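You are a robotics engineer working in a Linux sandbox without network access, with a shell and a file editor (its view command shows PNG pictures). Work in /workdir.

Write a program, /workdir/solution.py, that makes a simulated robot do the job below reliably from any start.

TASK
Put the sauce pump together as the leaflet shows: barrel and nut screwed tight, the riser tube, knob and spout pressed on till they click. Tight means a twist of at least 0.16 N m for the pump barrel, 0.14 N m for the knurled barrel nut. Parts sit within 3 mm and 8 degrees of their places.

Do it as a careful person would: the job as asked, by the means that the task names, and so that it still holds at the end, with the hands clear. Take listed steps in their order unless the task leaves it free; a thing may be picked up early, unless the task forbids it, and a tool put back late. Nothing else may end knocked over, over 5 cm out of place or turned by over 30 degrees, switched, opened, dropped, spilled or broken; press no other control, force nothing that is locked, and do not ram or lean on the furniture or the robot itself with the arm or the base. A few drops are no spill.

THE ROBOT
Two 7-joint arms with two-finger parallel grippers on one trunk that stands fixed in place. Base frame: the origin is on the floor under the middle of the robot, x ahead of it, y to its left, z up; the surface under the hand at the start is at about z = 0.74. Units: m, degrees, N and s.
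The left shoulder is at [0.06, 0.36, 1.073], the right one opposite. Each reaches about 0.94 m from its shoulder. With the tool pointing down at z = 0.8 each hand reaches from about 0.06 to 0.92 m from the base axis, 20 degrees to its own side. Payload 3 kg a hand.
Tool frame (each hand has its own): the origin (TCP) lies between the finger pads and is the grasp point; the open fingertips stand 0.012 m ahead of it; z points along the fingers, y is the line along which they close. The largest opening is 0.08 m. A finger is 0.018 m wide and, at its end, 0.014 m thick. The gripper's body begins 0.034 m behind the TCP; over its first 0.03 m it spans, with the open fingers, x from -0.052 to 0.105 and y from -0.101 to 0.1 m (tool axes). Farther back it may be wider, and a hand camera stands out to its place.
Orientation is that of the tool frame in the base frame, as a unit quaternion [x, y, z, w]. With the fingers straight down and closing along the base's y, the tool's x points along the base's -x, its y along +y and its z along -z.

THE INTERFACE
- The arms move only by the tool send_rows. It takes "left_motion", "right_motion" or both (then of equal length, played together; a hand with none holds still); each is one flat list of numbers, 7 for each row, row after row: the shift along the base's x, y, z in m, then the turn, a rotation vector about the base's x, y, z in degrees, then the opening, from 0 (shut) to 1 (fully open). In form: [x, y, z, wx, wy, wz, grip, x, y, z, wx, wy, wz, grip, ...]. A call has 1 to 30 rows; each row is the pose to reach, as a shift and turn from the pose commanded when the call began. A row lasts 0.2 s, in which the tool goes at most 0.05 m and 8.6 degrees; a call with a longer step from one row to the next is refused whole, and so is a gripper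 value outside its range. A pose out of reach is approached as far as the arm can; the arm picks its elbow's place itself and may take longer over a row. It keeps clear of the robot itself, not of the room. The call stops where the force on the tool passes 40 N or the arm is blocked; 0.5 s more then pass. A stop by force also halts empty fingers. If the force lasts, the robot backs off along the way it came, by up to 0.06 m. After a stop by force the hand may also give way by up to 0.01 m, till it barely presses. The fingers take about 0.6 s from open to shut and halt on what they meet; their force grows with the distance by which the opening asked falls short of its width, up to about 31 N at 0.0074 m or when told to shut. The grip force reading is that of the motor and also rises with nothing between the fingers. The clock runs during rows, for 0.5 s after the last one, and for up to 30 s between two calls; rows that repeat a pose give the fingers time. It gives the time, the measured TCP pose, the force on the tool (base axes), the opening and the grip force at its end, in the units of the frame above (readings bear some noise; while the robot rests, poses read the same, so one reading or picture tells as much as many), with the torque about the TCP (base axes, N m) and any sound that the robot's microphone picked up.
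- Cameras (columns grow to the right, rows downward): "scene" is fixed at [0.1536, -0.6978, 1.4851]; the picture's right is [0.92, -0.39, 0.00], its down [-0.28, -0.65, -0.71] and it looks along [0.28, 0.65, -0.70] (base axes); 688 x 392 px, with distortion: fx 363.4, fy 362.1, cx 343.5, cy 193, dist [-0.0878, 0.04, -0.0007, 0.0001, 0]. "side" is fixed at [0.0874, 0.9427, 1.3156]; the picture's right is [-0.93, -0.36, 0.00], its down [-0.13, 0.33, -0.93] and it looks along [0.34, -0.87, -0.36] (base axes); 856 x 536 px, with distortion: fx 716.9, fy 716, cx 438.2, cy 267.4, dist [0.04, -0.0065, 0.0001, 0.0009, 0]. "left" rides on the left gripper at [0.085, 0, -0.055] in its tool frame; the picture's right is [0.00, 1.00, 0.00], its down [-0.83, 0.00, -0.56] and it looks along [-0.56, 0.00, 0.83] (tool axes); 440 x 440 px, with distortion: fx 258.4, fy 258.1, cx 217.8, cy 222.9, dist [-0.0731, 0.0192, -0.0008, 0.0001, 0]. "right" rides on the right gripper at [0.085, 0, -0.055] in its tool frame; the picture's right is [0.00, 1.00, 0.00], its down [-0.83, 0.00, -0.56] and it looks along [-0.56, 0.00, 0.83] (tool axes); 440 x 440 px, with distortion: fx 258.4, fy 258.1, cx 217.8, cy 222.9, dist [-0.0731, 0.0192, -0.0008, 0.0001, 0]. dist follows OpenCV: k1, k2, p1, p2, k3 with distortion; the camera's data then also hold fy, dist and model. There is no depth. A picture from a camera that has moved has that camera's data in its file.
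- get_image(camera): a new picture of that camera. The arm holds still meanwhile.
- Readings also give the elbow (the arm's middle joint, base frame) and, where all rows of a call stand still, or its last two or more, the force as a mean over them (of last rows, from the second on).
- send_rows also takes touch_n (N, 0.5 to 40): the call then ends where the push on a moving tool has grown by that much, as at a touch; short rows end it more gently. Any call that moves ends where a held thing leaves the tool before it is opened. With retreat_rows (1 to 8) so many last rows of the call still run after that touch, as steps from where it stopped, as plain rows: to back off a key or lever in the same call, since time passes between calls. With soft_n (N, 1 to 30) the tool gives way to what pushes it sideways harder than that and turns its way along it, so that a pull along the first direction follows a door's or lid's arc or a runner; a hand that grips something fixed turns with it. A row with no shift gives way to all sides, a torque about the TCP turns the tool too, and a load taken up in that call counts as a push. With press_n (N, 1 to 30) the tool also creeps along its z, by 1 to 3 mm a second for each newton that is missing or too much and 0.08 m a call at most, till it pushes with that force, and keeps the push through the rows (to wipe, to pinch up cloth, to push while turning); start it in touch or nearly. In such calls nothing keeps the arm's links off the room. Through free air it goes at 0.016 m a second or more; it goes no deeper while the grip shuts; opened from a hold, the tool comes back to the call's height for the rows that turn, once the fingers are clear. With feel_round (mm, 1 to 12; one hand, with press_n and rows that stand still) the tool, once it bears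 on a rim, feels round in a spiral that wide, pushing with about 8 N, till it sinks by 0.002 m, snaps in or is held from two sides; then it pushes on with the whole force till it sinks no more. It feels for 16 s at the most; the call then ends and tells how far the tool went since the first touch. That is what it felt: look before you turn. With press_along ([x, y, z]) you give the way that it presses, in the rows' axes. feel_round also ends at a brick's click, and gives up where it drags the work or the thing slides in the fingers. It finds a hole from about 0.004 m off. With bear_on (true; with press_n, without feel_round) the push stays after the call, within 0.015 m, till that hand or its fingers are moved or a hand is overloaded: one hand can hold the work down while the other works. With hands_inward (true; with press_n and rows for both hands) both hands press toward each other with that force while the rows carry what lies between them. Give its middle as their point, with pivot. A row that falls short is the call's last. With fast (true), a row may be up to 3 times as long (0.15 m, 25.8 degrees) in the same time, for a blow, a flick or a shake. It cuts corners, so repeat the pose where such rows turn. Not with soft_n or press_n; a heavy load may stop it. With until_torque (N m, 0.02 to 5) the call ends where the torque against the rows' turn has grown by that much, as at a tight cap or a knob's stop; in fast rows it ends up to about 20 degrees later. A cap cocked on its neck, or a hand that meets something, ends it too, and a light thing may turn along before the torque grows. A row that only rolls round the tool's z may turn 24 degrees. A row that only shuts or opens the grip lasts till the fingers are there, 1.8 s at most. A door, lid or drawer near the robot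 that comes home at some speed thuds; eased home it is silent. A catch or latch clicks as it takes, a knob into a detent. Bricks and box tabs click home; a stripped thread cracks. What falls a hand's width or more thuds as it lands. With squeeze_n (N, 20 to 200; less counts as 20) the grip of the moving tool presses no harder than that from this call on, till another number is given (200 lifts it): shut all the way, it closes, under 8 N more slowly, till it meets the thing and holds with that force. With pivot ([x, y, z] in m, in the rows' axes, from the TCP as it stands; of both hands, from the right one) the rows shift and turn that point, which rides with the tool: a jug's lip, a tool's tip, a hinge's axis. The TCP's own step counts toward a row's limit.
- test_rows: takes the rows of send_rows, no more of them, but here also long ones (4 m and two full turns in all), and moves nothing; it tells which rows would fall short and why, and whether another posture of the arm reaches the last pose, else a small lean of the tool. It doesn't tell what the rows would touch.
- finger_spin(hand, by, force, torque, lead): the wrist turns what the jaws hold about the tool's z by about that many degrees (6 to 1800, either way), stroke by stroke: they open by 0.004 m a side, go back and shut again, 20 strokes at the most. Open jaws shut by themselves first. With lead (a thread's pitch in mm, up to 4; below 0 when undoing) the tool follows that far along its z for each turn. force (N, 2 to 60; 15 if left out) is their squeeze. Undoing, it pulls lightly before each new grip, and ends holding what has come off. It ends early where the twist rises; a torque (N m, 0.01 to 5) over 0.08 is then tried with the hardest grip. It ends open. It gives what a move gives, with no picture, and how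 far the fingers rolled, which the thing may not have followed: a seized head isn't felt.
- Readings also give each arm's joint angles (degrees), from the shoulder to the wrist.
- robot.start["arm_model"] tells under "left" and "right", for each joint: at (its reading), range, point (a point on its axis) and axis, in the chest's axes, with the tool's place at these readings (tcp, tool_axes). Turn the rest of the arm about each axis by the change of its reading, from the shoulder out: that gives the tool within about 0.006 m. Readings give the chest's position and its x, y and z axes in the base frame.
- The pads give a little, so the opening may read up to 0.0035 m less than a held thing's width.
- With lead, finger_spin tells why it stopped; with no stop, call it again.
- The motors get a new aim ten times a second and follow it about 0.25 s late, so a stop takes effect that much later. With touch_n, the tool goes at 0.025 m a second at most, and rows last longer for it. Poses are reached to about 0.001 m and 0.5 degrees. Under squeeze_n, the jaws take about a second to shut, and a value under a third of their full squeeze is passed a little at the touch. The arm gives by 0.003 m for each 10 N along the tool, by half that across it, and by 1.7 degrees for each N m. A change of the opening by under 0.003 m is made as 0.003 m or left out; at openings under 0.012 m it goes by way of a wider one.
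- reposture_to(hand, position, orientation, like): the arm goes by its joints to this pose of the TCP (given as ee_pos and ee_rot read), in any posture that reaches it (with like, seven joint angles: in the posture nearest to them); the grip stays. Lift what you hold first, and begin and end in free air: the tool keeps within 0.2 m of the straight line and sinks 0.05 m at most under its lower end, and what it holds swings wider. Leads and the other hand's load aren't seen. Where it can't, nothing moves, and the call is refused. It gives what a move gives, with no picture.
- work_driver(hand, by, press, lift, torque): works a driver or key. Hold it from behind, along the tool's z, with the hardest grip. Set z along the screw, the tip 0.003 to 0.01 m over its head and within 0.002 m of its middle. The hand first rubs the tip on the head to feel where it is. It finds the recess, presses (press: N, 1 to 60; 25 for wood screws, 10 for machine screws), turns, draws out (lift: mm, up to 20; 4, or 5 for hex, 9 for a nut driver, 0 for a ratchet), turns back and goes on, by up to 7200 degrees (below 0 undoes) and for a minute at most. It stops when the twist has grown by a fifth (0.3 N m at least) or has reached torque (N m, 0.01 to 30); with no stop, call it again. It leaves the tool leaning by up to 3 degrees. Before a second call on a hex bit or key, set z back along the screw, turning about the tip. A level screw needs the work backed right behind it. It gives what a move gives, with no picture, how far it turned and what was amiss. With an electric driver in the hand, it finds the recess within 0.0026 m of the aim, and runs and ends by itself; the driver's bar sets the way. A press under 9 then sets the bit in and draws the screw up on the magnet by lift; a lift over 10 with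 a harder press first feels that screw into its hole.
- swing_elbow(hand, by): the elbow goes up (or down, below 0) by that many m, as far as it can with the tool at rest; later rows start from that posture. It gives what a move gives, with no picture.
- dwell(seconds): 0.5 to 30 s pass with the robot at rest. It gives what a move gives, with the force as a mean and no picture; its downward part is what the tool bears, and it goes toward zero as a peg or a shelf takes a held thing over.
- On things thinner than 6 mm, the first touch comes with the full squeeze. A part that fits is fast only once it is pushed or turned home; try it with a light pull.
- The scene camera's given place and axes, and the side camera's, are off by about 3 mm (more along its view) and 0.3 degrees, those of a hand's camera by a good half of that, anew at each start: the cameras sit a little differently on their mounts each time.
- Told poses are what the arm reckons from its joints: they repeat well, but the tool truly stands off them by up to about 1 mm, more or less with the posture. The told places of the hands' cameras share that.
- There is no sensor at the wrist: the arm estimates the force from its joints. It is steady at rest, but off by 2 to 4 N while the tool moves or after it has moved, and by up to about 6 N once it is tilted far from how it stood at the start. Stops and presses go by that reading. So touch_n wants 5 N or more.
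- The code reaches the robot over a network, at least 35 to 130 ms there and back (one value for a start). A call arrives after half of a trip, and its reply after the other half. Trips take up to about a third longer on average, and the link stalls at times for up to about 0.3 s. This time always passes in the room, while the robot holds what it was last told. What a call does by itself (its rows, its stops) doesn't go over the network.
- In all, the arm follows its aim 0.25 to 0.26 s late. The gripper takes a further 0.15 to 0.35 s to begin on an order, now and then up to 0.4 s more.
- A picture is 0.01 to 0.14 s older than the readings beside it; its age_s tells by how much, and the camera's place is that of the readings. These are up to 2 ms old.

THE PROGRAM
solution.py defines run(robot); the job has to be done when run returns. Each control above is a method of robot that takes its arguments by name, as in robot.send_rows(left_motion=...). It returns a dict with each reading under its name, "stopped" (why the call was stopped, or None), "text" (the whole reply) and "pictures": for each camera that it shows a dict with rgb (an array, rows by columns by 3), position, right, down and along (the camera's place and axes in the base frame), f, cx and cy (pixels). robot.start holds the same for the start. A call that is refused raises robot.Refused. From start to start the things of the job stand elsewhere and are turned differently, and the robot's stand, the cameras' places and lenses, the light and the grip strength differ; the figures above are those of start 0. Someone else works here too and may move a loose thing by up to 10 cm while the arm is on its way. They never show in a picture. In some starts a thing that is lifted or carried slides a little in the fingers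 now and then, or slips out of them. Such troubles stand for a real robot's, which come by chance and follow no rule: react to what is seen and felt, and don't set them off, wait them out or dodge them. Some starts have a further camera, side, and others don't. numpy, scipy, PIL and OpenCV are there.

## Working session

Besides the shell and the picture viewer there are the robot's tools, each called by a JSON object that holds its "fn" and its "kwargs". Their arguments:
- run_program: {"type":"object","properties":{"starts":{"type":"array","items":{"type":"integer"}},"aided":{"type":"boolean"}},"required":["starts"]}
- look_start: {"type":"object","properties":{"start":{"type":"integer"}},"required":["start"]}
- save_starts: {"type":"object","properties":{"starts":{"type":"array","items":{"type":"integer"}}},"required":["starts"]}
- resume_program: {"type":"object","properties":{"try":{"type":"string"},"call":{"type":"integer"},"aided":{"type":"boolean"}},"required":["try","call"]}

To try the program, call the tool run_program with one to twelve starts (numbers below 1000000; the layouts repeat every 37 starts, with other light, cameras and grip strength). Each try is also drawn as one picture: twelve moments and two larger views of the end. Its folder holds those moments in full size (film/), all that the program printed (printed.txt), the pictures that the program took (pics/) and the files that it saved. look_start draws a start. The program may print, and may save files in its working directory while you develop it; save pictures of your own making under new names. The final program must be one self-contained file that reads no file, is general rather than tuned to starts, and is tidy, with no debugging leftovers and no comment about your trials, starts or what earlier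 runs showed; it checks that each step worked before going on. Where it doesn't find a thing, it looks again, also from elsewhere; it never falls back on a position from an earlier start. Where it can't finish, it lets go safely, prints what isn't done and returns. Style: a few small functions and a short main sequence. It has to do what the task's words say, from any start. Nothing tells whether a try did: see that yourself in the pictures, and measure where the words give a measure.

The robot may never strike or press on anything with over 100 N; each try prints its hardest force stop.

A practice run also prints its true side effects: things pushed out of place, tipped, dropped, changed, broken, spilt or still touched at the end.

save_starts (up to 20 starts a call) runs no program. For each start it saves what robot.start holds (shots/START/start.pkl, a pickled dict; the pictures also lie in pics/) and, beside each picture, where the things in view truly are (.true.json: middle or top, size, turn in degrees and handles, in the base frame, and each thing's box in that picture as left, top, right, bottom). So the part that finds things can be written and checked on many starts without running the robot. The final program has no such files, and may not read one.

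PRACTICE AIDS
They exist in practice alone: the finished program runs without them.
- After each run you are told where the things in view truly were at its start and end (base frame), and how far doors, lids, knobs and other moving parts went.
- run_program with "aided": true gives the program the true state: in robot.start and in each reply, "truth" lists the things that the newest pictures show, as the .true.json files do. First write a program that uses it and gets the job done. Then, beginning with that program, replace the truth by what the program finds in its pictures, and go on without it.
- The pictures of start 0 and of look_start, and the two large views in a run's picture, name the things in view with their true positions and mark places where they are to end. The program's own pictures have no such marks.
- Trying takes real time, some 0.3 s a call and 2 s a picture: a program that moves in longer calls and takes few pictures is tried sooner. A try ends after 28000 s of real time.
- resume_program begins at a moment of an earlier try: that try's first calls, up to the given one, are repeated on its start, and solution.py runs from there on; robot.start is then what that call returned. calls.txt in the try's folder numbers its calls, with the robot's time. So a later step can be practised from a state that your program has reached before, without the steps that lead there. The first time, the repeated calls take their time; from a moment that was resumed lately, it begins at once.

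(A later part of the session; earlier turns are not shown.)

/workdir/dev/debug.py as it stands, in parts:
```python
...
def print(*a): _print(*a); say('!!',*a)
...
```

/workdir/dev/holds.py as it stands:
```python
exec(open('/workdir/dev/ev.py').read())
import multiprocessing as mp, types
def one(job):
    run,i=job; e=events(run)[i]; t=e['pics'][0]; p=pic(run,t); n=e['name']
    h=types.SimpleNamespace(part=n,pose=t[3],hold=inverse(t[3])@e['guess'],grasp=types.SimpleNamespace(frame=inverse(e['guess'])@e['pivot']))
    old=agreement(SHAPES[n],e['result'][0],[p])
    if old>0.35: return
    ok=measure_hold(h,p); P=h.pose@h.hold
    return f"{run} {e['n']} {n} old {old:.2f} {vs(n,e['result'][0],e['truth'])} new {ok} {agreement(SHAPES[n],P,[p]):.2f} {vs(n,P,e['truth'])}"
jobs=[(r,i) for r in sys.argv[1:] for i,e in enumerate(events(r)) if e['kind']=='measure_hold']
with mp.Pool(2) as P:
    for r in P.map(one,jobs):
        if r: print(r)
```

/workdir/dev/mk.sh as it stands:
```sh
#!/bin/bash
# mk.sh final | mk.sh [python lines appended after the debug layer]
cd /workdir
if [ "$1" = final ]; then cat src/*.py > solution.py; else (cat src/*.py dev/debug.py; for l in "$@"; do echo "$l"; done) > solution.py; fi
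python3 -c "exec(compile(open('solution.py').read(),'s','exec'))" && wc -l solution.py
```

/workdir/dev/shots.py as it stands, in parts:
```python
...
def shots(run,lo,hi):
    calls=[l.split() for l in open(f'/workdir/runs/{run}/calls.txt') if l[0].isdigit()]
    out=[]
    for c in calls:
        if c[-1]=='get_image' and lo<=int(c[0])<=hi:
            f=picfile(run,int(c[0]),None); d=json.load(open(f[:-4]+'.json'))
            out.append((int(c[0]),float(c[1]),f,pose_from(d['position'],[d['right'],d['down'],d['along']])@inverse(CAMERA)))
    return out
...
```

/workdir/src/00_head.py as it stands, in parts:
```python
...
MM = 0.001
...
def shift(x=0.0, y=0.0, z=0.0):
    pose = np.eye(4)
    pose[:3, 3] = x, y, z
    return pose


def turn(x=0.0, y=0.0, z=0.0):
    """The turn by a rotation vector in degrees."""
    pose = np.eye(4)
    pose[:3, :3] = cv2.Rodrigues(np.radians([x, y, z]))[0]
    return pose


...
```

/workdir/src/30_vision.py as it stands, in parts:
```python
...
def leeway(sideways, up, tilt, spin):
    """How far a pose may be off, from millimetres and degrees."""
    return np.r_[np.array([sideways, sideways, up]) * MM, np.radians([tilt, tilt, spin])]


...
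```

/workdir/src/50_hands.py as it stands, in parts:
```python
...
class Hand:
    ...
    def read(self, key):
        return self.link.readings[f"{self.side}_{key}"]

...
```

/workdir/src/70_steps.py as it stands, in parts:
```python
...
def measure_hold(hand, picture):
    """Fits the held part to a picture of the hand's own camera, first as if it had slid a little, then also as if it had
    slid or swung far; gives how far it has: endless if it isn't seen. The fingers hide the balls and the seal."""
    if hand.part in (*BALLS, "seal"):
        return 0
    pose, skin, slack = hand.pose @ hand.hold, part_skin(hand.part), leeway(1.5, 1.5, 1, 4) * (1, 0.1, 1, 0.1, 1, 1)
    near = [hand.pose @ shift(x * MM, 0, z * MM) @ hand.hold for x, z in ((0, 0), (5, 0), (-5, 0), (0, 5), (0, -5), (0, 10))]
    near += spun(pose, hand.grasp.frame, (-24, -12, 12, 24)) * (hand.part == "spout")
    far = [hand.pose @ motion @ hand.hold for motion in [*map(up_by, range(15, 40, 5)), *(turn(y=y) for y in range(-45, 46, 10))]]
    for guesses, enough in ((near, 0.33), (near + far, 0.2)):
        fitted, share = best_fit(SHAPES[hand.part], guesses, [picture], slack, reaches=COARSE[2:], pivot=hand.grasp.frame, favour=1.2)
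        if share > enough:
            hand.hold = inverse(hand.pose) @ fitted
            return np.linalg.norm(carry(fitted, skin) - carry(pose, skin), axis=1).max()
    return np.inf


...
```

```bash
cd /workdir; R=$(cd runs; for d in 04[5-7]_* 052_*; do a=$(grep -c get_image $d/calls.txt); b=$(ls $d/pics/*.png | grep -vc '/000_'); [ $a = $b ] && [ -f $d/events.pkl ] && echo $d; done); echo $R | wc -w; time python3 dev/holds2.py $R
```

```text
18
barrel         41 mean [2.03 0.45 2.03 0.45 2.04 0.46] p95 [2.5 0.9 2.5 0.9 2.5 0.9]
riser          69 mean [0.85 0.4  0.82 0.4  0.83 0.39] p95 [1.5 1.  1.5 0.9 1.6 0.9]
lid            51 mean [0.9  0.23 0.9  0.23 0.9  0.23] p95 [1.4 0.5 1.4 0.5 1.4 0.5]
spring         31 mean [1.9  0.45 1.9  0.45 1.91 0.47] p95 [3.2 0.7 3.2 0.7 3.2 0.8]
plunger        36 mean [0.94 0.34 0.94 0.34 0.95 0.34] p95 [1.7 0.8 1.7 0.8 1.7 0.7]
nut            35 mean [1.6  0.49 1.6  0.49 1.65 0.57] p95 [2.3 1.4 2.3 1.4 2.3 1.6]
yellow collar  27 mean [1.75 0.41 1.75 0.41 1.84 0.68] p95 [2.8 0.9 2.8 0.9 2.9 1.6]
green collar   27 mean [1.55 0.44 1.55 0.44 1.59 0.52] p95 [2.1 0.9 2.1 0.9 2.3 1.1]
knob           23 mean [0.93 0.39 0.93 0.39 0.93 0.43] p95 [1.6 0.9 1.6 0.9 1.6 0.8]
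spout          50 mean [2.1  0.7  2.15 0.61 1.81 0.65] p95 [4.5 1.8 4.8 1.3 3.1 1.9]
real	1m11.841s
user	2m17.659s
sys	0m2.188s
```

```bash
cd /workdir; python3 - <<'E'
f='/workdir/src/70_steps.py'; s=open(f).read()
a='''leeway(1.5, 1.5, 1, 4) * (1, 0.1, 1, 0.1, 1, 1)
    near = [hand.pose @ shift(x * MM, 0, z * MM) @ hand.hold for x, z in ((0, 0), (5, 0), (-5, 0), (0, 5), (0, -5), (0, 10))]
'''
b='''leeway(1.5, 1.5, 2, 4) * (1, 0.1, 1, 0.05, 1, 1)
    slides = [shift(x * MM, 0, z * MM) for x, z in ((0, 0), (5, 0), (-5, 0), (0, 5), (0, -5), (0, 10))]
    near = [hand.pose @ motion @ hand.hold for motion in [*slides, turn(y=5), turn(y=-5)]]
'''
assert a in s
s=s.replace(a,b)
a='''first as if it had slid a little, then also as if it had
    slid or swung far; gives how far it has: endless if it isn't seen.'''
b='''first as if it had slid or swung a little, then also
    as if it had gone far; gives how far it has: endless if it isn't seen.'''
assert a in s
s=s.replace(a,b)
open(f,'w').write(s)
E
grep -n -A16 'def measure_hold' src/70_steps.py; python3 dev/holds.py $(cd runs; for d in 04[3-7]_* 052_*; do a=$(grep -c get_image $d/calls.txt); b=$(ls $d/pics/*.png | grep -vc '/000_'); [ $a = $b ] && [ -f $d/events.pkl ] && echo $d; done)
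```

```text
23:def measure_hold(hand, picture):
24-    """Fits the held part to a picture of the hand's own camera, first as if it had slid or swung a little, then also
25-    as if it had gone far; gives how far it has: endless if it isn't seen. The fingers hide the balls and the seal."""
26-    if hand.part in (*BALLS, "seal"):
27-        return 0
28-    pose, skin, slack = hand.pose @ hand.hold, part_skin(hand.part), leeway(1.5, 1.5, 2, 4) * (1, 0.1, 1, 0.05, 1, 1)
29-    slides = [shift(x * MM, 0, z * MM) for x, z in ((0, 0), (5, 0), (-5, 0), (0, 5), (0, -5), (0, 10))]
30-    near = [hand.pose @ motion @ hand.hold for motion in [*slides, turn(y=5), turn(y=-5)]]
31-    near += spun(pose, hand.grasp.frame, (-24, -12, 12, 24)) * (hand.part == "spout")
32-    far = [hand.pose @ motion @ hand.hold for motion in [*map(up_by, range(15, 40, 5)), *(turn(y=y) for y in range(-45, 46, 10))]]
33-    for guesses, enough in ((near, 0.33), (near + far, 0.2)):
34-        fitted, share = best_fit(SHAPES[hand.part], guesses, [picture], slack, reaches=COARSE[2:], pivot=hand.grasp.frame, favour=1.2)
35-        if share > enough:
36-            hand.hold = inverse(hand.pose) @ fitted
37-            return np.linalg.norm(carry(fitted, skin) - carry(pose, skin), axis=1).max()
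38-    return np.inf
39-
043_start143 257 spring old 0.34 err [0.6 0.2 0.1] tilt 0.6/0 new 0.0006396722095411255 0.34 err [0.6 0.2 0.1] tilt 0.6/0
043_start145 197 riser old 0.33 err [ 1.1 -0.8  2. ] tilt 65.0/64 new 0.001981601052278487 0.49 err [ 1.  -0.7  2. ] tilt 65.2/64
046_start135 373 nut old 0.33 err [ 0.1  1.7 -0.9] tilt 178.7/180 new 0.0018840709461312455 0.34 err [ 0.1  1.9 -1. ] tilt 178.5/180
046_start135 375 nut old 0.34 err [-0.6  1.9  2.6] tilt 89.7/91 new 0.0012469087382121695 0.34 err [-0.6  1.9  2.6] tilt 89.7/91
046_start136 288 spring old 0.34 err [ 0.1 -0.4 -2. ] tilt 0.4/0 new 0.0014808439164372823 0.34 err [ 0.1 -0.4 -2. ] tilt 0.4/0
046_start136 290 spring old 0.31 err [ 0.6 -0.5 -1.8] tilt 0.2/0 new 0.0008415238792330408 0.31 err [ 0.5 -0.5 -1.8] tilt 0.3/0
046_start138 535 spout old 0.31 err [ 0.3 -5.8 -2.6] tilt 4.5/4 new 0.0027353270239945113 0.27 err [-0.6 -6.  -0.6] tilt 1.9/4
046_start139 403 nut old 0.28 err [-0.7  1.5  1.6] tilt 89.8/90 new 0.001234340864082221 0.27 err [-0.6  1.4  1.5] tilt 90.2/90
046_start141 256 riser old 0.31 err [ 1.2 -0.4  0.4] tilt 51.2/51 new 0.0011093807083215222 0.55 err [0.5 0.2 1.1] tilt 51.2/51
047_start120 290 spring old 0.34 err [ 0.8 -2.3 -2.3] tilt 0.2/0 new 0.00234260513611825 0.34 err [ 0.8 -2.3 -2.3] tilt 0.2/0
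047_start128 401 spring old 0.33 err [0.7 0.  0.4] tilt 0.1/0 new 0.0005842209986541275 0.33 err [0.7 0.  0.5] tilt 0.1/0
047_start128 403 spring old 0.32 err [ 0.4 -0.6 -0. ] tilt 0.7/0 new 0.0005581461916434537 0.32 err [ 0.4 -0.6 -0.1] tilt 0.8/0
047_start142 215 riser old 0.35 err [-0.7 -0.  -1.4] tilt 77.3/76 new 0.0014749447859635388 0.44 err [-0.5  0.5 -0.1] tilt 76.0/76
047_start143 327 spring old 0.35 err [-0.3  1.2  0.8] tilt 0.4/1 new 0.0009686544599935511 0.35 err [-0.3  1.2  0.8] tilt 0.5/1
047_start144 252 riser old 0.34 err [-0.5  0.6 -0.2] tilt 44.9/44 new 0.0014973641093425718 0.49 err [-0.6 -0.4  0.4] tilt 44.3/44
052_start226 197 riser old 0.33 err [-0.1  0.7 -0.7] tilt 45.1/44 new 0.0018387962634105301 0.48 err [-0.1 -0.6 -0.3] tilt 44.6/44
052_start226 573 spout old 0.35 err [ 0.8 -0.  -1.2] tilt 53.6/54 new 0.0008214434564691968 0.35 err [ 0.9  0.  -1.2] tilt 53.6/54
052_start230 220 riser old 0.28 err [-0.1 -0.3 -0.8] tilt 48.9/48 new 0.001267958050685362 0.44 err [-0.3 -0.6 -0.1] tilt 48.3/48
```

```bash
cd /workdir; dev/mk.sh final; cp solution.py old/final_056.py; cp -r src src_bak9; awk 'length>170' solution.py | wc -l
```

```text
1830 solution.py
0
```

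{"fn": "run_program", "kwargs": {"starts": [283,254,255,256,257,258,259,260,261,262,263,264]}}

```text
start 283: the program ran to its end; ended at 1243 s after 559 calls; force stops 0; side effects: none; picture: runs/056_start283/film.png
truly, at the start (base frame, m): valve block middle [0.663, -0.006, 0.764], turned -90.0 degrees; large valve ball middle [0.54, 0.215, 0.771], turned -90.0 degrees; small valve ball middle [0.54, 0.145, 0.767], turned -90.0 degrees; barrel seal middle [0.545, 0.283, 0.764], turned -90.0 degrees; pump lid middle [0.755, -0.225, 0.772], turned -90.0 degrees; return spring middle [0.61, 0.176, 0.78], turned -122.0 degrees; plunger middle [0.477, 0.201, 0.794], turned 146.0 degrees; portion collar middle [0.669, -0.227, 0.759], turned 156.0 degrees; portion collar middle [0.571, -0.241, 0.759], turned 60.0 degrees; pump barrel middle [0.755, 0.275, 0.798], turned -90.0 degrees; riser tube middle [0.787, 0.166, 0.768], turned -91.0 degrees; knurled barrel nut middle [0.645, -0.16, 0.762], turned -90.0 degrees; plunger knob middle [0.55, -0.16, 0.765], turned -90.0 degrees; sauce spout middle [0.605, -0.372, 0.749], turned 154.0 degrees; lid board middle [0.655, -0.225, 0.752], turned -90.0 degrees; barrel board middle [0.655, 0.215, 0.757], turned -90.0 degrees
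truly, at the end (base frame, m): valve block middle [0.663, -0.006, 0.764], turned -90.0 degrees; large valve ball middle [0.663, 0.017, 0.757], turned -127.0 degrees; small valve ball middle [0.663, -0.049, 0.76], turned 178.0 degrees; barrel seal middle [0.662, 0.018, 0.773], turned -56.0 degrees; pump lid middle [0.663, -0.011, 0.857], turned -90.0 degrees; return spring middle [0.663, 0.019, 0.797], turned -132.0 degrees; plunger middle [0.663, 0.018, 0.879], turned 119.0 degrees; portion collar middle [0.663, 0.018, 0.878], turned -145.0 degrees; portion collar middle [0.663, 0.019, 0.89], turned 48.0 degrees; pump barrel middle [0.663, 0.018, 0.821], turned -80.0 degrees; riser tube middle [0.663, -0.048, 0.839], turned 88.0 degrees; knurled barrel nut middle [0.663, 0.018, 0.863], turned -125.0 degrees; plunger knob middle [0.663, 0.018, 0.935], turned -51.0 degrees; sauce spout middle [0.623, -0.048, 0.914], turned -90.0 degrees
The pump is assembled.

start 254: the program ran to its end; ended at 1165 s after 498 calls; force stops 0; side effects: none; picture: runs/056_start254/film.png
truly, at the start (base frame, m): valve block middle [0.492, -0.057, 0.764], turned -105.0 degrees; large valve ball middle [0.44, 0.165, 0.771], turned -90.0 degrees; small valve ball middle [0.44, 0.095, 0.767], turned -90.0 degrees; barrel seal middle [0.445, 0.233, 0.764], turned -90.0 degrees; pump lid middle [0.655, -0.275, 0.772], turned -90.0 degrees; return spring middle [0.511, 0.136, 0.78], turned 23.0 degrees; plunger middle [0.378, 0.141, 0.794], turned 41.0 degrees; portion collar middle [0.549, -0.269, 0.759], turned 179.0 degrees; portion collar middle [0.373, -0.269, 0.746], turned -27.0 degrees; pump barrel middle [0.655, 0.225, 0.798], turned -90.0 degrees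; riser tube middle [0.655, 0.115, 0.821], turned -90.0 degrees; knurled barrel nut middle [0.545, -0.21, 0.762], turned -90.0 degrees; plunger knob middle [0.477, -0.216, 0.765], turned -136.0 degrees; sauce spout middle [0.424, -0.349, 0.762], turned -86.0 degrees; sauce pump leaflet middle [0.854, -0.087, 0.873], turned -90.0 degrees; lid board middle [0.555, -0.275, 0.752], turned -90.0 degrees
truly, at the end (base frame, m): valve block middle [0.492, -0.057, 0.764], turned -106.0 degrees; large valve ball middle [0.499, -0.034, 0.757], turned -174.0 degrees; small valve ball middle [0.481, -0.097, 0.76], turned -169.0 degrees; barrel seal middle [0.499, -0.033, 0.773], turned -105.0 degrees; pump lid middle [0.492, -0.061, 0.857], turned -105.0 degrees; return spring middle [0.499, -0.034, 0.797], turned 5.0 degrees; plunger middle [0.499, -0.034, 0.879], turned 45.0 degrees; portion collar middle [0.499, -0.034, 0.878], turned -173.0 degrees; portion collar middle [0.499, -0.034, 0.89], turned 42.0 degrees; pump barrel middle [0.499, -0.034, 0.821], turned -100.0 degrees; riser tube middle [0.481, -0.097, 0.839], turned -111.0 degrees; knurled barrel nut middle [0.499, -0.034, 0.863], turned 16.0 degrees; plunger knob middle [0.499, -0.034, 0.935], turned -151.0 degrees; sauce spout middle [0.443, -0.087, 0.914], turned -106.0 degrees
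Trying again: the nut left the right hand.
The pump is assembled.

start 255: the program ran to its end; ended at 1173 s after 522 calls; force stops 0; side effects: none; picture: runs/056_start255/film.png
truly, at the start (base frame, m): valve block middle [0.486, -0.048, 0.764], turned -101.0 degrees; large valve ball middle [0.44, 0.165, 0.771], turned -90.0 degrees; small valve ball middle [0.44, 0.095, 0.767], turned -90.0 degrees; barrel seal middle [0.445, 0.233, 0.764], turned -90.0 degrees; pump lid middle [0.652, -0.283, 0.772], turned -90.0 degrees; return spring middle [0.57, 0.121, 0.78], turned 85.0 degrees; plunger middle [0.382, 0.205, 0.794], turned -2.0 degrees; portion collar middle [0.567, -0.302, 0.759], turned -62.0 degrees; portion collar middle [0.456, -0.282, 0.759], turned -2.0 degrees; pump barrel middle [0.655, 0.225, 0.798], turned -90.0 degrees; riser tube middle [0.703, 0.119, 0.768], turned -90.0 degrees; knurled barrel nut middle [0.527, -0.21, 0.762], turned -81.0 degrees; plunger knob middle [0.423, -0.2, 0.765], turned -76.0 degrees; sauce spout middle [0.452, -0.456, 0.749], turned 158.0 degrees; lid board middle [0.552, -0.283, 0.752], turned -90.0 degrees; sauce pump leaflet middle [0.839, -0.104, 0.873], turned -89.0 degrees
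truly, at the end (base frame, m): valve block middle [0.485, -0.048, 0.764], turned -102.0 degrees; large valve ball middle [0.49, -0.025, 0.757], turned -109.0 degrees; small valve ball middle [0.476, -0.089, 0.76], turned -74.0 degrees; barrel seal middle [0.49, -0.025, 0.773], turned -161.0 degrees; pump lid middle [0.484, -0.052, 0.857], turned -103.0 degrees; return spring middle [0.49, -0.024, 0.797], turned 134.0 degrees; plunger middle [0.489, -0.025, 0.879], turned -16.0 degrees; portion collar middle [0.49, -0.025, 0.878], turned -84.0 degrees; portion collar middle [0.49, -0.025, 0.89], turned 0.0 degrees; pump barrel middle [0.49, -0.025, 0.821], turned -103.0 degrees; riser tube middle [0.476, -0.089, 0.839], turned 80.0 degrees; knurled barrel nut middle [0.49, -0.025, 0.863], turned -105.0 degrees; plunger knob middle [0.489, -0.025, 0.935], turned -99.0 degrees; sauce spout middle [0.437, -0.081, 0.914], turned -102.0 degrees
Trying again: the spring left the left hand.
The pump is assembled.

start 256: the program ran to its end; ended at 1217 s after 539 calls; force stops 0; side effects: none; picture: runs/056_start256/film.png
truly, at the start (base frame, m): valve block middle [0.624, 0.056, 0.764], turned -86.0 degrees; large valve ball middle [0.54, 0.265, 0.771], turned -90.0 degrees; small valve ball middle [0.54, 0.195, 0.767], turned -90.0 degrees; barrel seal middle [0.545, 0.333, 0.764], turned -90.0 degrees; pump lid middle [0.755, -0.175, 0.772], turned -90.0 degrees; return spring middle [0.597, 0.258, 0.78], turned -19.0 degrees; plunger middle [0.64, 0.315, 0.807], turned -90.0 degrees; portion collar middle [0.506, -0.2, 0.759], turned -86.0 degrees; portion collar middle [0.472, -0.137, 0.746], turned -149.0 degrees; pump barrel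 middle [0.755, 0.325, 0.798], turned -90.0 degrees; riser tube middle [0.788, 0.226, 0.768], turned -107.0 degrees; knurled barrel nut middle [0.637, -0.123, 0.762], turned 118.0 degrees; plunger knob middle [0.536, -0.107, 0.765], turned -38.0 degrees; sauce spout middle [0.603, -0.27, 0.761], turned 35.0 degrees; barrel board middle [0.655, 0.265, 0.757], turned -90.0 degrees; lid board middle [0.655, -0.175, 0.752], turned -90.0 degrees
truly, at the end (base frame, m): valve block middle [0.626, 0.058, 0.764], turned -88.0 degrees; large valve ball middle [0.625, 0.081, 0.757], turned -134.0 degrees; small valve ball middle [0.628, 0.017, 0.76], turned -50.0 degrees; barrel seal middle [0.625, 0.082, 0.773], turned -143.0 degrees; pump lid middle [0.626, 0.053, 0.857], turned -88.0 degrees; return spring middle [0.625, 0.083, 0.797], turned 27.0 degrees; plunger middle [0.624, 0.082, 0.879], turned -120.0 degrees; portion collar middle [0.625, 0.082, 0.878], turned -50.0 degrees; portion collar middle [0.625, 0.082, 0.89], turned -85.0 degrees; pump barrel middle [0.625, 0.082, 0.821], turned -125.0 degrees; riser tube middle [0.627, 0.016, 0.839], turned -66.0 degrees; knurled barrel nut middle [0.625, 0.082, 0.863], turned 100.0 degrees; plunger knob middle [0.624, 0.082, 0.935], turned -66.0 degrees; sauce spout middle [0.587, 0.014, 0.914], turned -88.0 degrees
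The pump is assembled.

start 257: the program ran to its end; ended at 1185 s after 531 calls; force stops 0; side effects: none; picture: runs/056_start257/film.png
truly, at the start (base frame, m): valve block middle [0.635, -0.06, 0.764], turned -77.0 degrees; large valve ball middle [0.54, 0.165, 0.771], turned -90.0 degrees; small valve ball middle [0.54, 0.095, 0.767], turned -90.0 degrees; barrel seal middle [0.545, 0.233, 0.764], turned -90.0 degrees; pump lid middle [0.755, -0.275, 0.772], turned -90.0 degrees; return spring middle [0.598, 0.126, 0.78], turned 125.0 degrees; plunger middle [0.476, 0.247, 0.794], turned 8.0 degrees; portion collar middle [0.605, -0.303, 0.759], turned 143.0 degrees; portion collar middle [0.491, -0.285, 0.754], turned 14.0 degrees; pump barrel middle [0.755, 0.225, 0.798], turned -90.0 degrees; riser tube middle [0.722, 0.121, 0.768], turned -106.0 degrees; knurled barrel nut middle [0.645, -0.219, 0.762], turned -99.0 degrees; plunger knob middle [0.531, -0.2, 0.765], turned 160.0 degrees; sauce spout middle [0.632, -0.431, 0.749], turned 171.0 degrees; barrel board middle [0.655, 0.165, 0.757], turned -90.0 degrees; lid board middle [0.655, -0.275, 0.752], turned -90.0 degrees
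truly, at the end (base frame, m): valve block middle [0.634, -0.061, 0.764], turned -78.0 degrees; large valve ball middle [0.629, -0.038, 0.757], turned -81.0 degrees; small valve ball middle [0.643, -0.102, 0.76], turned -39.0 degrees; barrel seal middle [0.629, -0.038, 0.773], turned -118.0 degrees; pump lid middle [0.636, -0.066, 0.857], turned -78.0 degrees; return spring middle [0.629, -0.038, 0.797], turned 92.0 degrees; plunger middle [0.63, -0.038, 0.879], turned -34.0 degrees; portion collar middle [0.63, -0.038, 0.878], turned 179.0 degrees; portion collar middle [0.63, -0.038, 0.89], turned 129.0 degrees; pump barrel middle [0.629, -0.038, 0.821], turned -101.0 degrees; riser tube middle [0.643, -0.102, 0.839], turned 120.0 degrees; knurled barrel nut middle [0.629, -0.038, 0.863], turned -108.0 degrees; plunger knob middle [0.63, -0.038, 0.935], turned 132.0 degrees; sauce spout middle [0.604, -0.111, 0.914], turned -78.0 degrees
Trying again: the spring is not where it was.
The pump is assembled.

start 258: the program ran to its end; ended at 1204 s after 537 calls; force stops 0; side effects: none; picture: runs/056_start258/film.png
truly, at the start (base frame, m): valve block middle [0.671, 0.047, 0.764], turned -88.0 degrees; large valve ball middle [0.59, 0.265, 0.771], turned -90.0 degrees; small valve ball middle [0.59, 0.195, 0.767], turned -90.0 degrees; barrel seal middle [0.595, 0.333, 0.764], turned -90.0 degrees; pump lid middle [0.805, -0.175, 0.772], turned -90.0 degrees; return spring middle [0.567, 0.42, 0.767], turned 45.0 degrees; plunger middle [0.652, 0.226, 0.807], turned 106.0 degrees; portion collar middle [0.694, -0.175, 0.759], turned -138.0 degrees; portion collar middle [0.624, -0.168, 0.759], turned 17.0 degrees; pump barrel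 middle [0.805, 0.325, 0.798], turned -90.0 degrees; riser tube middle [0.805, 0.215, 0.821], turned -90.0 degrees; knurled barrel nut middle [0.695, -0.11, 0.762], turned -90.0 degrees; plunger knob middle [0.589, -0.099, 0.765], turned 83.0 degrees; sauce spout middle [0.731, -0.297, 0.756], turned -166.0 degrees; lid board middle [0.705, -0.175, 0.752], turned -90.0 degrees; barrel board middle [0.705, 0.265, 0.757], turned -90.0 degrees
truly, at the end (base frame, m): valve block middle [0.672, 0.049, 0.764], turned -90.0 degrees; large valve ball middle [0.673, 0.073, 0.757], turned -84.0 degrees; small valve ball middle [0.673, 0.006, 0.76], turned -60.0 degrees; barrel seal middle [0.672, 0.073, 0.773], turned -113.0 degrees; pump lid middle [0.673, 0.045, 0.857], turned -90.0 degrees; return spring middle [0.672, 0.072, 0.797], turned 47.0 degrees; plunger middle [0.672, 0.073, 0.879], turned 81.0 degrees; portion collar middle [0.672, 0.073, 0.878], turned -76.0 degrees; portion collar middle [0.672, 0.073, 0.89], turned -18.0 degrees; pump barrel middle [0.672, 0.073, 0.821], turned -98.0 degrees; riser tube middle [0.672, 0.007, 0.839], turned -143.0 degrees; knurled barrel nut middle [0.672, 0.073, 0.863], turned -58.0 degrees; plunger knob middle [0.672, 0.073, 0.935], turned 111.0 degrees; sauce spout middle [0.632, 0.008, 0.914], turned -91.0 degrees
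Trying again: the knob left the right hand.
The pump is assembled.

start 259: the program ran to its end; ended at 1141 s after 508 calls; force stops 0; side effects: none; picture: runs/056_start259/film.png
truly, at the start (base frame, m): valve block middle [0.467, -0.165, 0.764], turned -89.0 degrees; large valve ball middle [0.44, 0.065, 0.771], turned -90.0 degrees; small valve ball middle [0.44, -0.005, 0.767], turned -90.0 degrees; barrel seal middle [0.445, 0.133, 0.764], turned -90.0 degrees; pump lid middle [0.655, -0.375, 0.772], turned -90.0 degrees; return spring middle [0.492, 0.026, 0.78], turned 85.0 degrees; plunger middle [0.372, 0.082, 0.794], turned -152.0 degrees; portion collar middle [0.564, -0.378, 0.759], turned 162.0 degrees; portion collar middle [0.424, -0.362, 0.759], turned 162.0 degrees; pump barrel middle [0.655, 0.125, 0.798], turned -90.0 degrees; riser tube middle [0.655, 0.015, 0.821], turned -90.0 degrees; knurled barrel nut middle [0.545, -0.31, 0.762], turned -90.0 degrees; plunger knob middle [0.45, -0.31, 0.765], turned -90.0 degrees; sauce spout middle [0.422, -0.422, 0.761], turned -169.0 degrees; lid board middle [0.555, -0.375, 0.752], turned -90.0 degrees; barrel board middle [0.555, 0.065, 0.757], turned -90.0 degrees
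truly, at the end (base frame, m): valve block middle [0.467, -0.164, 0.764], turned -90.0 degrees; large valve ball middle [0.467, -0.141, 0.757], turned -142.0 degrees; small valve ball middle [0.467, -0.205, 0.76], turned -4.0 degrees; barrel seal middle [0.466, -0.14, 0.773], turned -76.0 degrees; pump lid middle [0.468, -0.168, 0.857], turned -90.0 degrees; return spring middle [0.466, -0.14, 0.797], turned 19.0 degrees; plunger middle [0.466, -0.14, 0.879], turned -171.0 degrees; portion collar middle [0.466, -0.14, 0.878], turned 179.0 degrees; portion collar middle [0.466, -0.14, 0.89], turned 129.0 degrees; pump barrel middle [0.466, -0.14, 0.821], turned -101.0 degrees; riser tube middle [0.467, -0.206, 0.839], turned -145.0 degrees; knurled barrel nut middle [0.466, -0.14, 0.863], turned -145.0 degrees; plunger knob middle [0.466, -0.14, 0.935], turned -124.0 degrees; sauce spout middle [0.427, -0.206, 0.914], turned -90.0 degrees
The pump is assembled.

start 260: the program ran to its end; ended at 1268 s after 551 calls; force stops 0; side effects: none; picture: runs/056_start260/film.png
truly, at the start (base frame, m): valve block middle [0.54, -0.146, 0.764], turned -95.0 degrees; large valve ball middle [0.44, 0.065, 0.771], turned -90.0 degrees; small valve ball middle [0.44, -0.005, 0.767], turned -90.0 degrees; barrel seal middle [0.445, 0.133, 0.764], turned -90.0 degrees; pump lid middle [0.655, -0.375, 0.772], turned -90.0 degrees; return spring middle [0.359, 0.147, 0.756], turned 87.0 degrees; plunger middle [0.445, 0.197, 0.794], turned 171.0 degrees; portion collar middle [0.385, -0.383, 0.755], turned 88.0 degrees; portion collar middle [0.528, -0.383, 0.759], turned -111.0 degrees; pump barrel middle [0.655, 0.125, 0.798], turned -90.0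 degrees; riser tube middle [0.655, 0.015, 0.821], turned -90.0 degrees; knurled barrel nut middle [0.545, -0.31, 0.762], turned -90.0 degrees; plunger knob middle [0.431, -0.31, 0.765], turned 119.0 degrees; sauce spout middle [0.497, -0.472, 0.759], turned -137.0 degrees; lid board middle [0.555, -0.375, 0.752], turned -90.0 degrees; sauce pump leaflet middle [0.845, -0.162, 0.873], turned -90.0 degrees
truly, at the end (base frame, m): valve block middle [0.538, -0.144, 0.764], turned -96.0 degrees; large valve ball middle [0.541, -0.121, 0.757], turned -94.0 degrees; small valve ball middle [0.534, -0.187, 0.76], turned -118.0 degrees; barrel seal middle [0.541, -0.121, 0.773], turned -122.0 degrees; pump lid middle [0.539, -0.149, 0.857], turned -96.0 degrees; return spring middle [0.541, -0.121, 0.797], turned 122.0 degrees; plunger middle [0.541, -0.121, 0.879], turned 177.0 degrees; portion collar middle [0.541, -0.121, 0.878], turned -154.0 degrees; portion collar middle [0.541, -0.121, 0.89], turned -70.0 degrees; pump barrel middle [0.541, -0.121, 0.821], turned -103.0 degrees; riser tube middle [0.534, -0.186, 0.839], turned -150.0 degrees; knurled barrel nut middle [0.541, -0.121, 0.863], turned -112.0 degrees; plunger knob middle [0.541, -0.121, 0.935], turned 91.0 degrees; sauce spout middle [0.494, -0.182, 0.914], turned -95.0 degrees
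Trying again: the yellow collar is not where it was.
Trying again: the left hand missed the spout: 3 mm short, 40 mm open.
The pump is assembled.

start 261: the program ran to its end; ended at 1262 s after 557 calls; force stops 0; side effects: none; picture: runs/056_start261/film.png
truly, at the start (base frame, m): valve block middle [0.545, 0.044, 0.764], turned -88.0 degrees; large valve ball middle [0.422, 0.267, 0.771], turned -91.0 degrees; small valve ball middle [0.421, 0.197, 0.767], turned -91.0 degrees; barrel seal middle [0.427, 0.335, 0.764], turned -91.0 degrees; pump lid middle [0.657, -0.178, 0.772], turned -91.0 degrees; return spring middle [0.543, 0.243, 0.78], turned 89.0 degrees; plunger middle [0.522, 0.316, 0.807], turned -91.0 degrees; portion collar middle [0.57, -0.185, 0.759], turned 147.0 degrees; portion collar middle [0.391, -0.136, 0.753], turned 37.0 degrees; pump barrel middle [0.637, 0.325, 0.798], turned -91.0 degrees; riser tube middle [0.636, 0.215, 0.821], turned -91.0 degrees; knurled barrel nut middle [0.547, -0.111, 0.762], turned -91.0 degrees; plunger knob middle [0.47, -0.125, 0.765], turned -23.0 degrees; sauce spout middle [0.401, -0.27, 0.756], turned -163.0 degrees; lid board middle [0.557, -0.177, 0.752], turned -91.0 degrees; sauce pump leaflet middle [0.855, 0.079, 0.873], turned -85.0 degrees
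truly, at the end (base frame, m): valve block middle [0.546, 0.043, 0.764], turned -89.0 degrees; large valve ball middle [0.545, 0.067, 0.757], turned -142.0 degrees; small valve ball middle [0.548, 0.002, 0.76], turned -141.0 degrees; barrel seal middle [0.546, 0.067, 0.773], turned -104.0 degrees; pump lid middle [0.547, 0.039, 0.857], turned -89.0 degrees; return spring middle [0.546, 0.068, 0.797], turned 64.0 degrees; plunger middle [0.546, 0.067, 0.879], turned -113.0 degrees; portion collar middle [0.546, 0.067, 0.878], turned 127.0 degrees; portion collar middle [0.546, 0.067, 0.89], turned 157.0 degrees; pump barrel middle [0.546, 0.067, 0.821], turned -32.0 degrees; riser tube middle [0.547, 0.001, 0.839], turned -103.0 degrees; knurled barrel nut middle [0.546, 0.067, 0.863], turned -102.0 degrees; plunger knob middle [0.546, 0.067, 0.935], turned -54.0 degrees; sauce spout middle [0.507, 0.0, 0.914], turned -88.0 degrees
Trying again: the barrel left the left hand.
Trying again: the knob is not where it was.
The pump is assembled.

start 262: the program ran to its end; ended at 1171 s after 521 calls; force stops 0; side effects: none; picture: runs/056_start262/film.png
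truly, at the start (base frame, m): valve block middle [0.604, -0.007, 0.764], turned -82.0 degrees; large valve ball middle [0.54, 0.215, 0.771], turned -90.0 degrees; small valve ball middle [0.54, 0.145, 0.767], turned -90.0 degrees; barrel seal middle [0.545, 0.283, 0.764], turned -90.0 degrees; pump lid middle [0.755, -0.225, 0.772], turned -90.0 degrees; return spring middle [0.596, 0.206, 0.78], turned 167.0 degrees; plunger middle [0.492, 0.366, 0.794], turned -14.0 degrees; portion collar middle [0.502, -0.213, 0.759], turned 174.0 degrees; portion collar middle [0.56, -0.22, 0.759], turned 35.0 degrees; pump barrel middle [0.755, 0.275, 0.798], turned -90.0 degrees; riser tube middle [0.716, 0.181, 0.768], turned -138.0 degrees; knurled barrel nut middle [0.627, -0.164, 0.762], turned 11.0 degrees; plunger knob middle [0.537, -0.145, 0.765], turned -2.0 degrees; sauce spout middle [0.605, -0.367, 0.754], turned -101.0 degrees; lid board middle [0.655, -0.225, 0.752], turned -90.0 degrees; barrel board middle [0.655, 0.215, 0.757], turned -90.0 degrees
truly, at the end (base frame, m): valve block middle [0.602, -0.006, 0.764], turned -83.0 degrees; large valve ball middle [0.599, 0.017, 0.757], turned -152.0 degrees; small valve ball middle [0.606, -0.048, 0.76], turned -81.0 degrees; barrel seal middle [0.598, 0.018, 0.773], turned -171.0 degrees; pump lid middle [0.603, -0.01, 0.857], turned -83.0 degrees; return spring middle [0.599, 0.018, 0.797], turned 107.0 degrees; plunger middle [0.599, 0.018, 0.879], turned -73.0 degrees; portion collar middle [0.599, 0.018, 0.878], turned 158.0 degrees; portion collar middle [0.599, 0.019, 0.89], turned 68.0 degrees; pump barrel middle [0.599, 0.018, 0.821], turned -108.0 degrees; riser tube middle [0.607, -0.048,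 0.839], turned 125.0 degrees; knurled barrel nut middle [0.599, 0.018, 0.863], turned -15.0 degrees; plunger knob middle [0.599, 0.018, 0.935], turned 61.0 degrees; sauce spout middle [0.567, -0.052, 0.914], turned -84.0 degrees
The pump is assembled.

start 263: the program ran to its end; ended at 856 s after 333 calls; force stops 0; side effects: none; picture: runs/056_start263/film.png
truly, at the start (base frame, m): valve block middle [0.638, -0.059, 0.764], turned -74.0 degrees; large valve ball middle [0.54, 0.165, 0.771], turned -90.0 degrees; small valve ball middle [0.54, 0.095, 0.767], turned -90.0 degrees; barrel seal middle [0.545, 0.233, 0.764], turned -90.0 degrees; pump lid middle [0.755, -0.275, 0.772], turned -90.0 degrees; return spring middle [0.598, 0.145, 0.78], turned -108.0 degrees; plunger middle [0.68, 0.155, 0.807], turned 121.0 degrees; portion collar middle [0.492, -0.278, 0.754], turned 96.0 degrees; portion collar middle [0.658, -0.302, 0.759], turned 177.0 degrees; pump barrel middle [0.755, 0.225, 0.798], turned -90.0 degrees; riser tube middle [0.811, 0.132, 0.767], turned 70.0 degrees; knurled barrel nut middle [0.619, -0.215, 0.762], turned -102.0 degrees; plunger knob middle [0.529, -0.205, 0.765], turned 93.0 degrees; sauce spout middle [0.547, -0.396, 0.758], turned -25.0 degrees; lid board middle [0.655, -0.275, 0.752], turned -90.0 degrees; barrel board middle [0.655, 0.165, 0.757], turned -90.0 degrees
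truly, at the end (base frame, m): valve block middle [0.628, -0.054, 0.764], turned -79.0 degrees; large valve ball middle [0.623, -0.03, 0.757], turned -146.0 degrees; small valve ball middle [0.637, -0.094, 0.76], turned -57.0 degrees; barrel seal middle [0.624, -0.03, 0.773], turned -123.0 degrees; pump lid middle [0.755, -0.275, 0.772], turned -90.0 degrees; return spring middle [0.598, 0.145, 0.78], turned -107.0 degrees; plunger middle [0.68, 0.155, 0.807], turned 121.0 degrees; portion collar middle [0.492, -0.278, 0.754], turned 96.0 degrees; portion collar middle [0.658, -0.302, 0.759], turned 177.0 degrees; pump barrel middle [0.624, -0.03, 0.821], turned -70.0 degrees; riser tube middle [0.563, -0.274, 0.821], turned -69.0 degrees; knurled barrel nut middle [0.619, -0.215, 0.762], turned -102.0 degrees; plunger knob middle [0.529, -0.205, 0.765], turned 93.0 degrees; sauce spout middle [0.547, -0.396, 0.758], turned -25.0 degrees
Trying again: the riser did not go home; it stayed 4 mm above its place.
Trying again: the riser did not go home; it stayed 9 mm above its place.
Trying again: the riser did not go home; it stayed 8 mm above its place.
Trying again: the riser did not go home; it stayed 9 mm above its place.
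Trying again: the riser did not go home; it stayed 10 mm above its place.
Trying again: the riser did not go home; it stayed 10 mm above its place.
Trying again: the riser did not go home; it stayed 12 mm above its place.
Trying again: the block is not where it was.
Stopped: the riser is not in its place after 8 tries. Not done: riser, lid, spring, plunger, nut, yellow collar, green collar, knob, spout

start 264: the program ran to its end; ended at 1190 s after 504 calls; force stops 0; side effects: none; picture: runs/056_start264/film.png
truly, at the start (base frame, m): valve block middle [0.613, -0.054, 0.764], turned -70.0 degrees; large valve ball middle [0.54, 0.165, 0.771], turned -90.0 degrees; small valve ball middle [0.54, 0.095, 0.767], turned -90.0 degrees; barrel seal middle [0.545, 0.233, 0.764], turned -90.0 degrees; pump lid middle [0.755, -0.275, 0.772], turned -90.0 degrees; return spring middle [0.474, 0.149, 0.767], turned -43.0 degrees; plunger middle [0.504, 0.311, 0.794], turned -152.0 degrees; portion collar middle [0.652, -0.288, 0.759], turned -93.0 degrees; portion collar middle [0.55, -0.285, 0.759], turned -90.0 degrees; pump barrel middle [0.755, 0.225, 0.798], turned -90.0 degrees; riser tube middle [0.794, 0.117, 0.768], turned 105.0 degrees; knurled barrel nut middle [0.645, -0.21, 0.762], turned -90.0 degrees; plunger knob middle [0.528, -0.219, 0.765], turned -146.0 degrees; sauce spout middle [0.642, -0.413, 0.749], turned 172.0 degrees; barrel board middle [0.655, 0.165, 0.757], turned -90.0 degrees; lid board middle [0.655, -0.275, 0.752], turned -90.0 degrees
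truly, at the end (base frame, m): valve block middle [0.611, -0.053, 0.764], turned -72.0 degrees; large valve ball middle [0.604, -0.03, 0.757], turned -163.0 degrees; barrel seal middle [0.604, -0.03, 0.773], turned -84.0 degrees; pump lid middle [0.614, -0.056, 0.857], turned -72.0 degrees; return spring middle [0.604, -0.03, 0.797], turned -104.0 degrees; plunger middle [0.604, -0.03, 0.879], turned 175.0 degrees; portion collar middle [0.604, -0.03, 0.878], turned -89.0 degrees; portion collar middle [0.604, -0.03, 0.89], turned -98.0 degrees; pump barrel middle [0.604, -0.03, 0.821], turned -84.0 degrees; riser tube middle [0.624, -0.093, 0.839], turned 99.0 degrees; knurled barrel nut middle [0.604, -0.03, 0.863], turned -100.0 degrees; plunger knob middle [0.604, -0.03, 0.935], turned -145.0 degrees; sauce spout middle [0.586, -0.104, 0.914], turned -74.0 degrees
The pump is assembled.
```

```bash
cd /workdir; cat > /tmp/s.py <<'E'
exec(open('/workdir/dev/shots.py').read())
run='056_start263'
S=shots(run,170,333)
for s in S: print(s[0],s[1],s[2][-9:],s[3][:3,3].round(4),s[3][:3,2].round(3))
E
python3 /tmp/s.py; sed -n 185,260p runs/056_start263/calls.txt | awk '{printf "%s %s %s | ", $1,$2,$4}'
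```

```text
173 418.4 _left.png [0.8114 0.1317 0.85  ] [-0.004  0.003 -1.   ]
175 423.7 _left.png [0.8117 0.1309 0.8343] [-0.001 -0.002 -1.   ]
179 441.5 _left.png [0.7858 0.1449 0.822 ] [ 0.405 -0.36  -0.841]
185 449.5 _left.png [0.8021 0.1308 0.8381] [ 0.401 -0.363 -0.841]
188 454.8 _left.png [0.5813 0.0003 0.9946] [ 0.001 -0.706 -0.708]
191 459.5 right.png [ 0.5802 -0.0713  1.0314] [-0.     0.714 -0.7  ]
199 472.6 right.png [ 0.5814 -0.0403  1.003 ] [ 0.006  0.713 -0.701]
201 477.2 right.png [ 0.6386 -0.0956  0.924 ] [-0.001 -0.051 -0.999]
223 509.6 _left.png [ 0.6498 -0.0694  0.912 ] [-0.004  0.002 -1.   ]
225 514.2 _left.png [ 0.6198 -0.0742  0.9113] [-0.003 -0.    -1.   ]
228 524.9 right.png [ 0.6313 -0.0996  0.9252] [-0.007  0.003 -1.   ]
239 561.8 _left.png [ 0.6524 -0.0719  0.9116] [ 0.001  0.002 -1.   ]
241 566.4 _left.png [ 0.6222 -0.0758  0.9112] [-0.004  0.003 -1.   ]
244 576.2 right.png [ 0.6332 -0.1045  0.9196] [ 0.003  0.011 -1.   ]
256 614.2 _left.png [ 0.6516 -0.0713  0.9114] [-0.  0. -1.]
258 618.8 _left.png [ 0.6213 -0.0752  0.9119] [ 0.005  0.002 -1.   ]
261 629.5 right.png [ 0.6244 -0.0982  0.919 ] [ 0.052  0.039 -0.998]
271 664.9 _left.png [ 0.6523 -0.074   0.9116] [ 0.003  0.001 -1.   ]
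273 669.5 _left.png [ 0.6216 -0.0782  0.9117] [-0.     0.003 -1.   ]
276 680.2 right.png [ 0.6419 -0.1084  0.9169] [-0.034  0.047 -0.998]
287 716.7 _left.png [ 0.6486 -0.0714  0.9119] [ 0.    -0.001 -1.   ]
289 721.3 _left.png [ 0.6181 -0.0758  0.9115] [ 0.003 -0.004 -1.   ]
293 732.6 right.png [ 0.6264 -0.0934  0.9159] [ 0.088 -0.005 -0.996]
304 768.0 _left.png [ 0.6499 -0.0757  0.913 ] [-0.     0.001 -1.   ]
306 772.6 _left.png [ 0.6198 -0.0802  0.912 ] [ 0.001  0.002 -1.   ]
309 784.1 right.png [ 0.6441 -0.102   0.9139] [-0.104  0.03  -0.994]
320 820.9 _left.png [ 0.6455 -0.0716  0.9123] [-0.     0.001 -1.   ]
322 825.5 _left.png [ 0.6155 -0.0755  0.9119] [ 0.004  0.003 -1.   ]
326 837.3 right.png [ 0.6302 -0.0897  0.9125] [ 0.117 -0.071 -0.991]
185 449.5 get_image | 186 451.9 send_rows | 187 454.7 reposture_to | 188 454.8 get_image | 189 458.2 send_rows | 190 459.4 send_rows | 191 459.5 get_image | 192 460.5 send_rows | 193 461.5 send_rows | 194 464.3 send_rows | 195 465.4 send_rows | 196 466.6 send_rows | 197 467.8 send_rows | 198 472.5 send_rows | 199 472.6 get_image | 200 477.1 send_rows | 201 477.2 get_image | 202 479.9 send_rows | 203 480.9 send_rows | 204 484.2 send_rows | 205 485.4 send_rows | 206 486.4 send_rows | 207 487.4 send_rows | 208 488.3 send_rows | 209 489.3 send_rows | 210 490.3 send_rows | 211 491.3 send_rows | 212 492.3 send_rows | 213 493.3 send_rows | 214 494.2 send_rows | 215 495.2 send_rows | 216 496.2 send_rows | 217 497.2 send_rows | 218 498.2 send_rows | 219 501.1 send_rows | 220 504.8 send_rows | 221 508.0 reposture_to | 222 509.5 send_rows | 223 509.6 get_image | 224 514.1 send_rows | 225 514.2 get_image | 226 520.9 send_rows | 227 524.8 send_rows | 228 524.9 get_image | 229 527.8 send_rows | 230 528.8 send_rows | 231 531.5 send_rows | 232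 532.7 send_rows | 233 549.9 send_rows | 234 551.1 send_rows | 235 553.7 send_rows | 236 557.4 send_rows | 237 560.7 reposture_to | 238 561.7 send_rows | 239 561.8 get_image | 240 566.3 send_rows | 241 566.4 get_image | 242 572.2 send_rows | 243 576.1 send_rows | 244 576.2 get_image | 245 579.0 send_rows | 246 580.0 send_rows | 247 582.7 send_rows | 248 583.9 send_rows | 249 601.1 send_rows | 250 602.3 send_rows | 251 603.5 send_rows | 252 606.1 send_rows | 253 609.9 send_rows | 254 613.1 reposture_to | 255 614.1 send_rows | 256 614.2 get_image | 257 618.8 send_rows | 258 618.8 get_image | 259 625.6 send_rows | 260 629.4 send_rows | 
```

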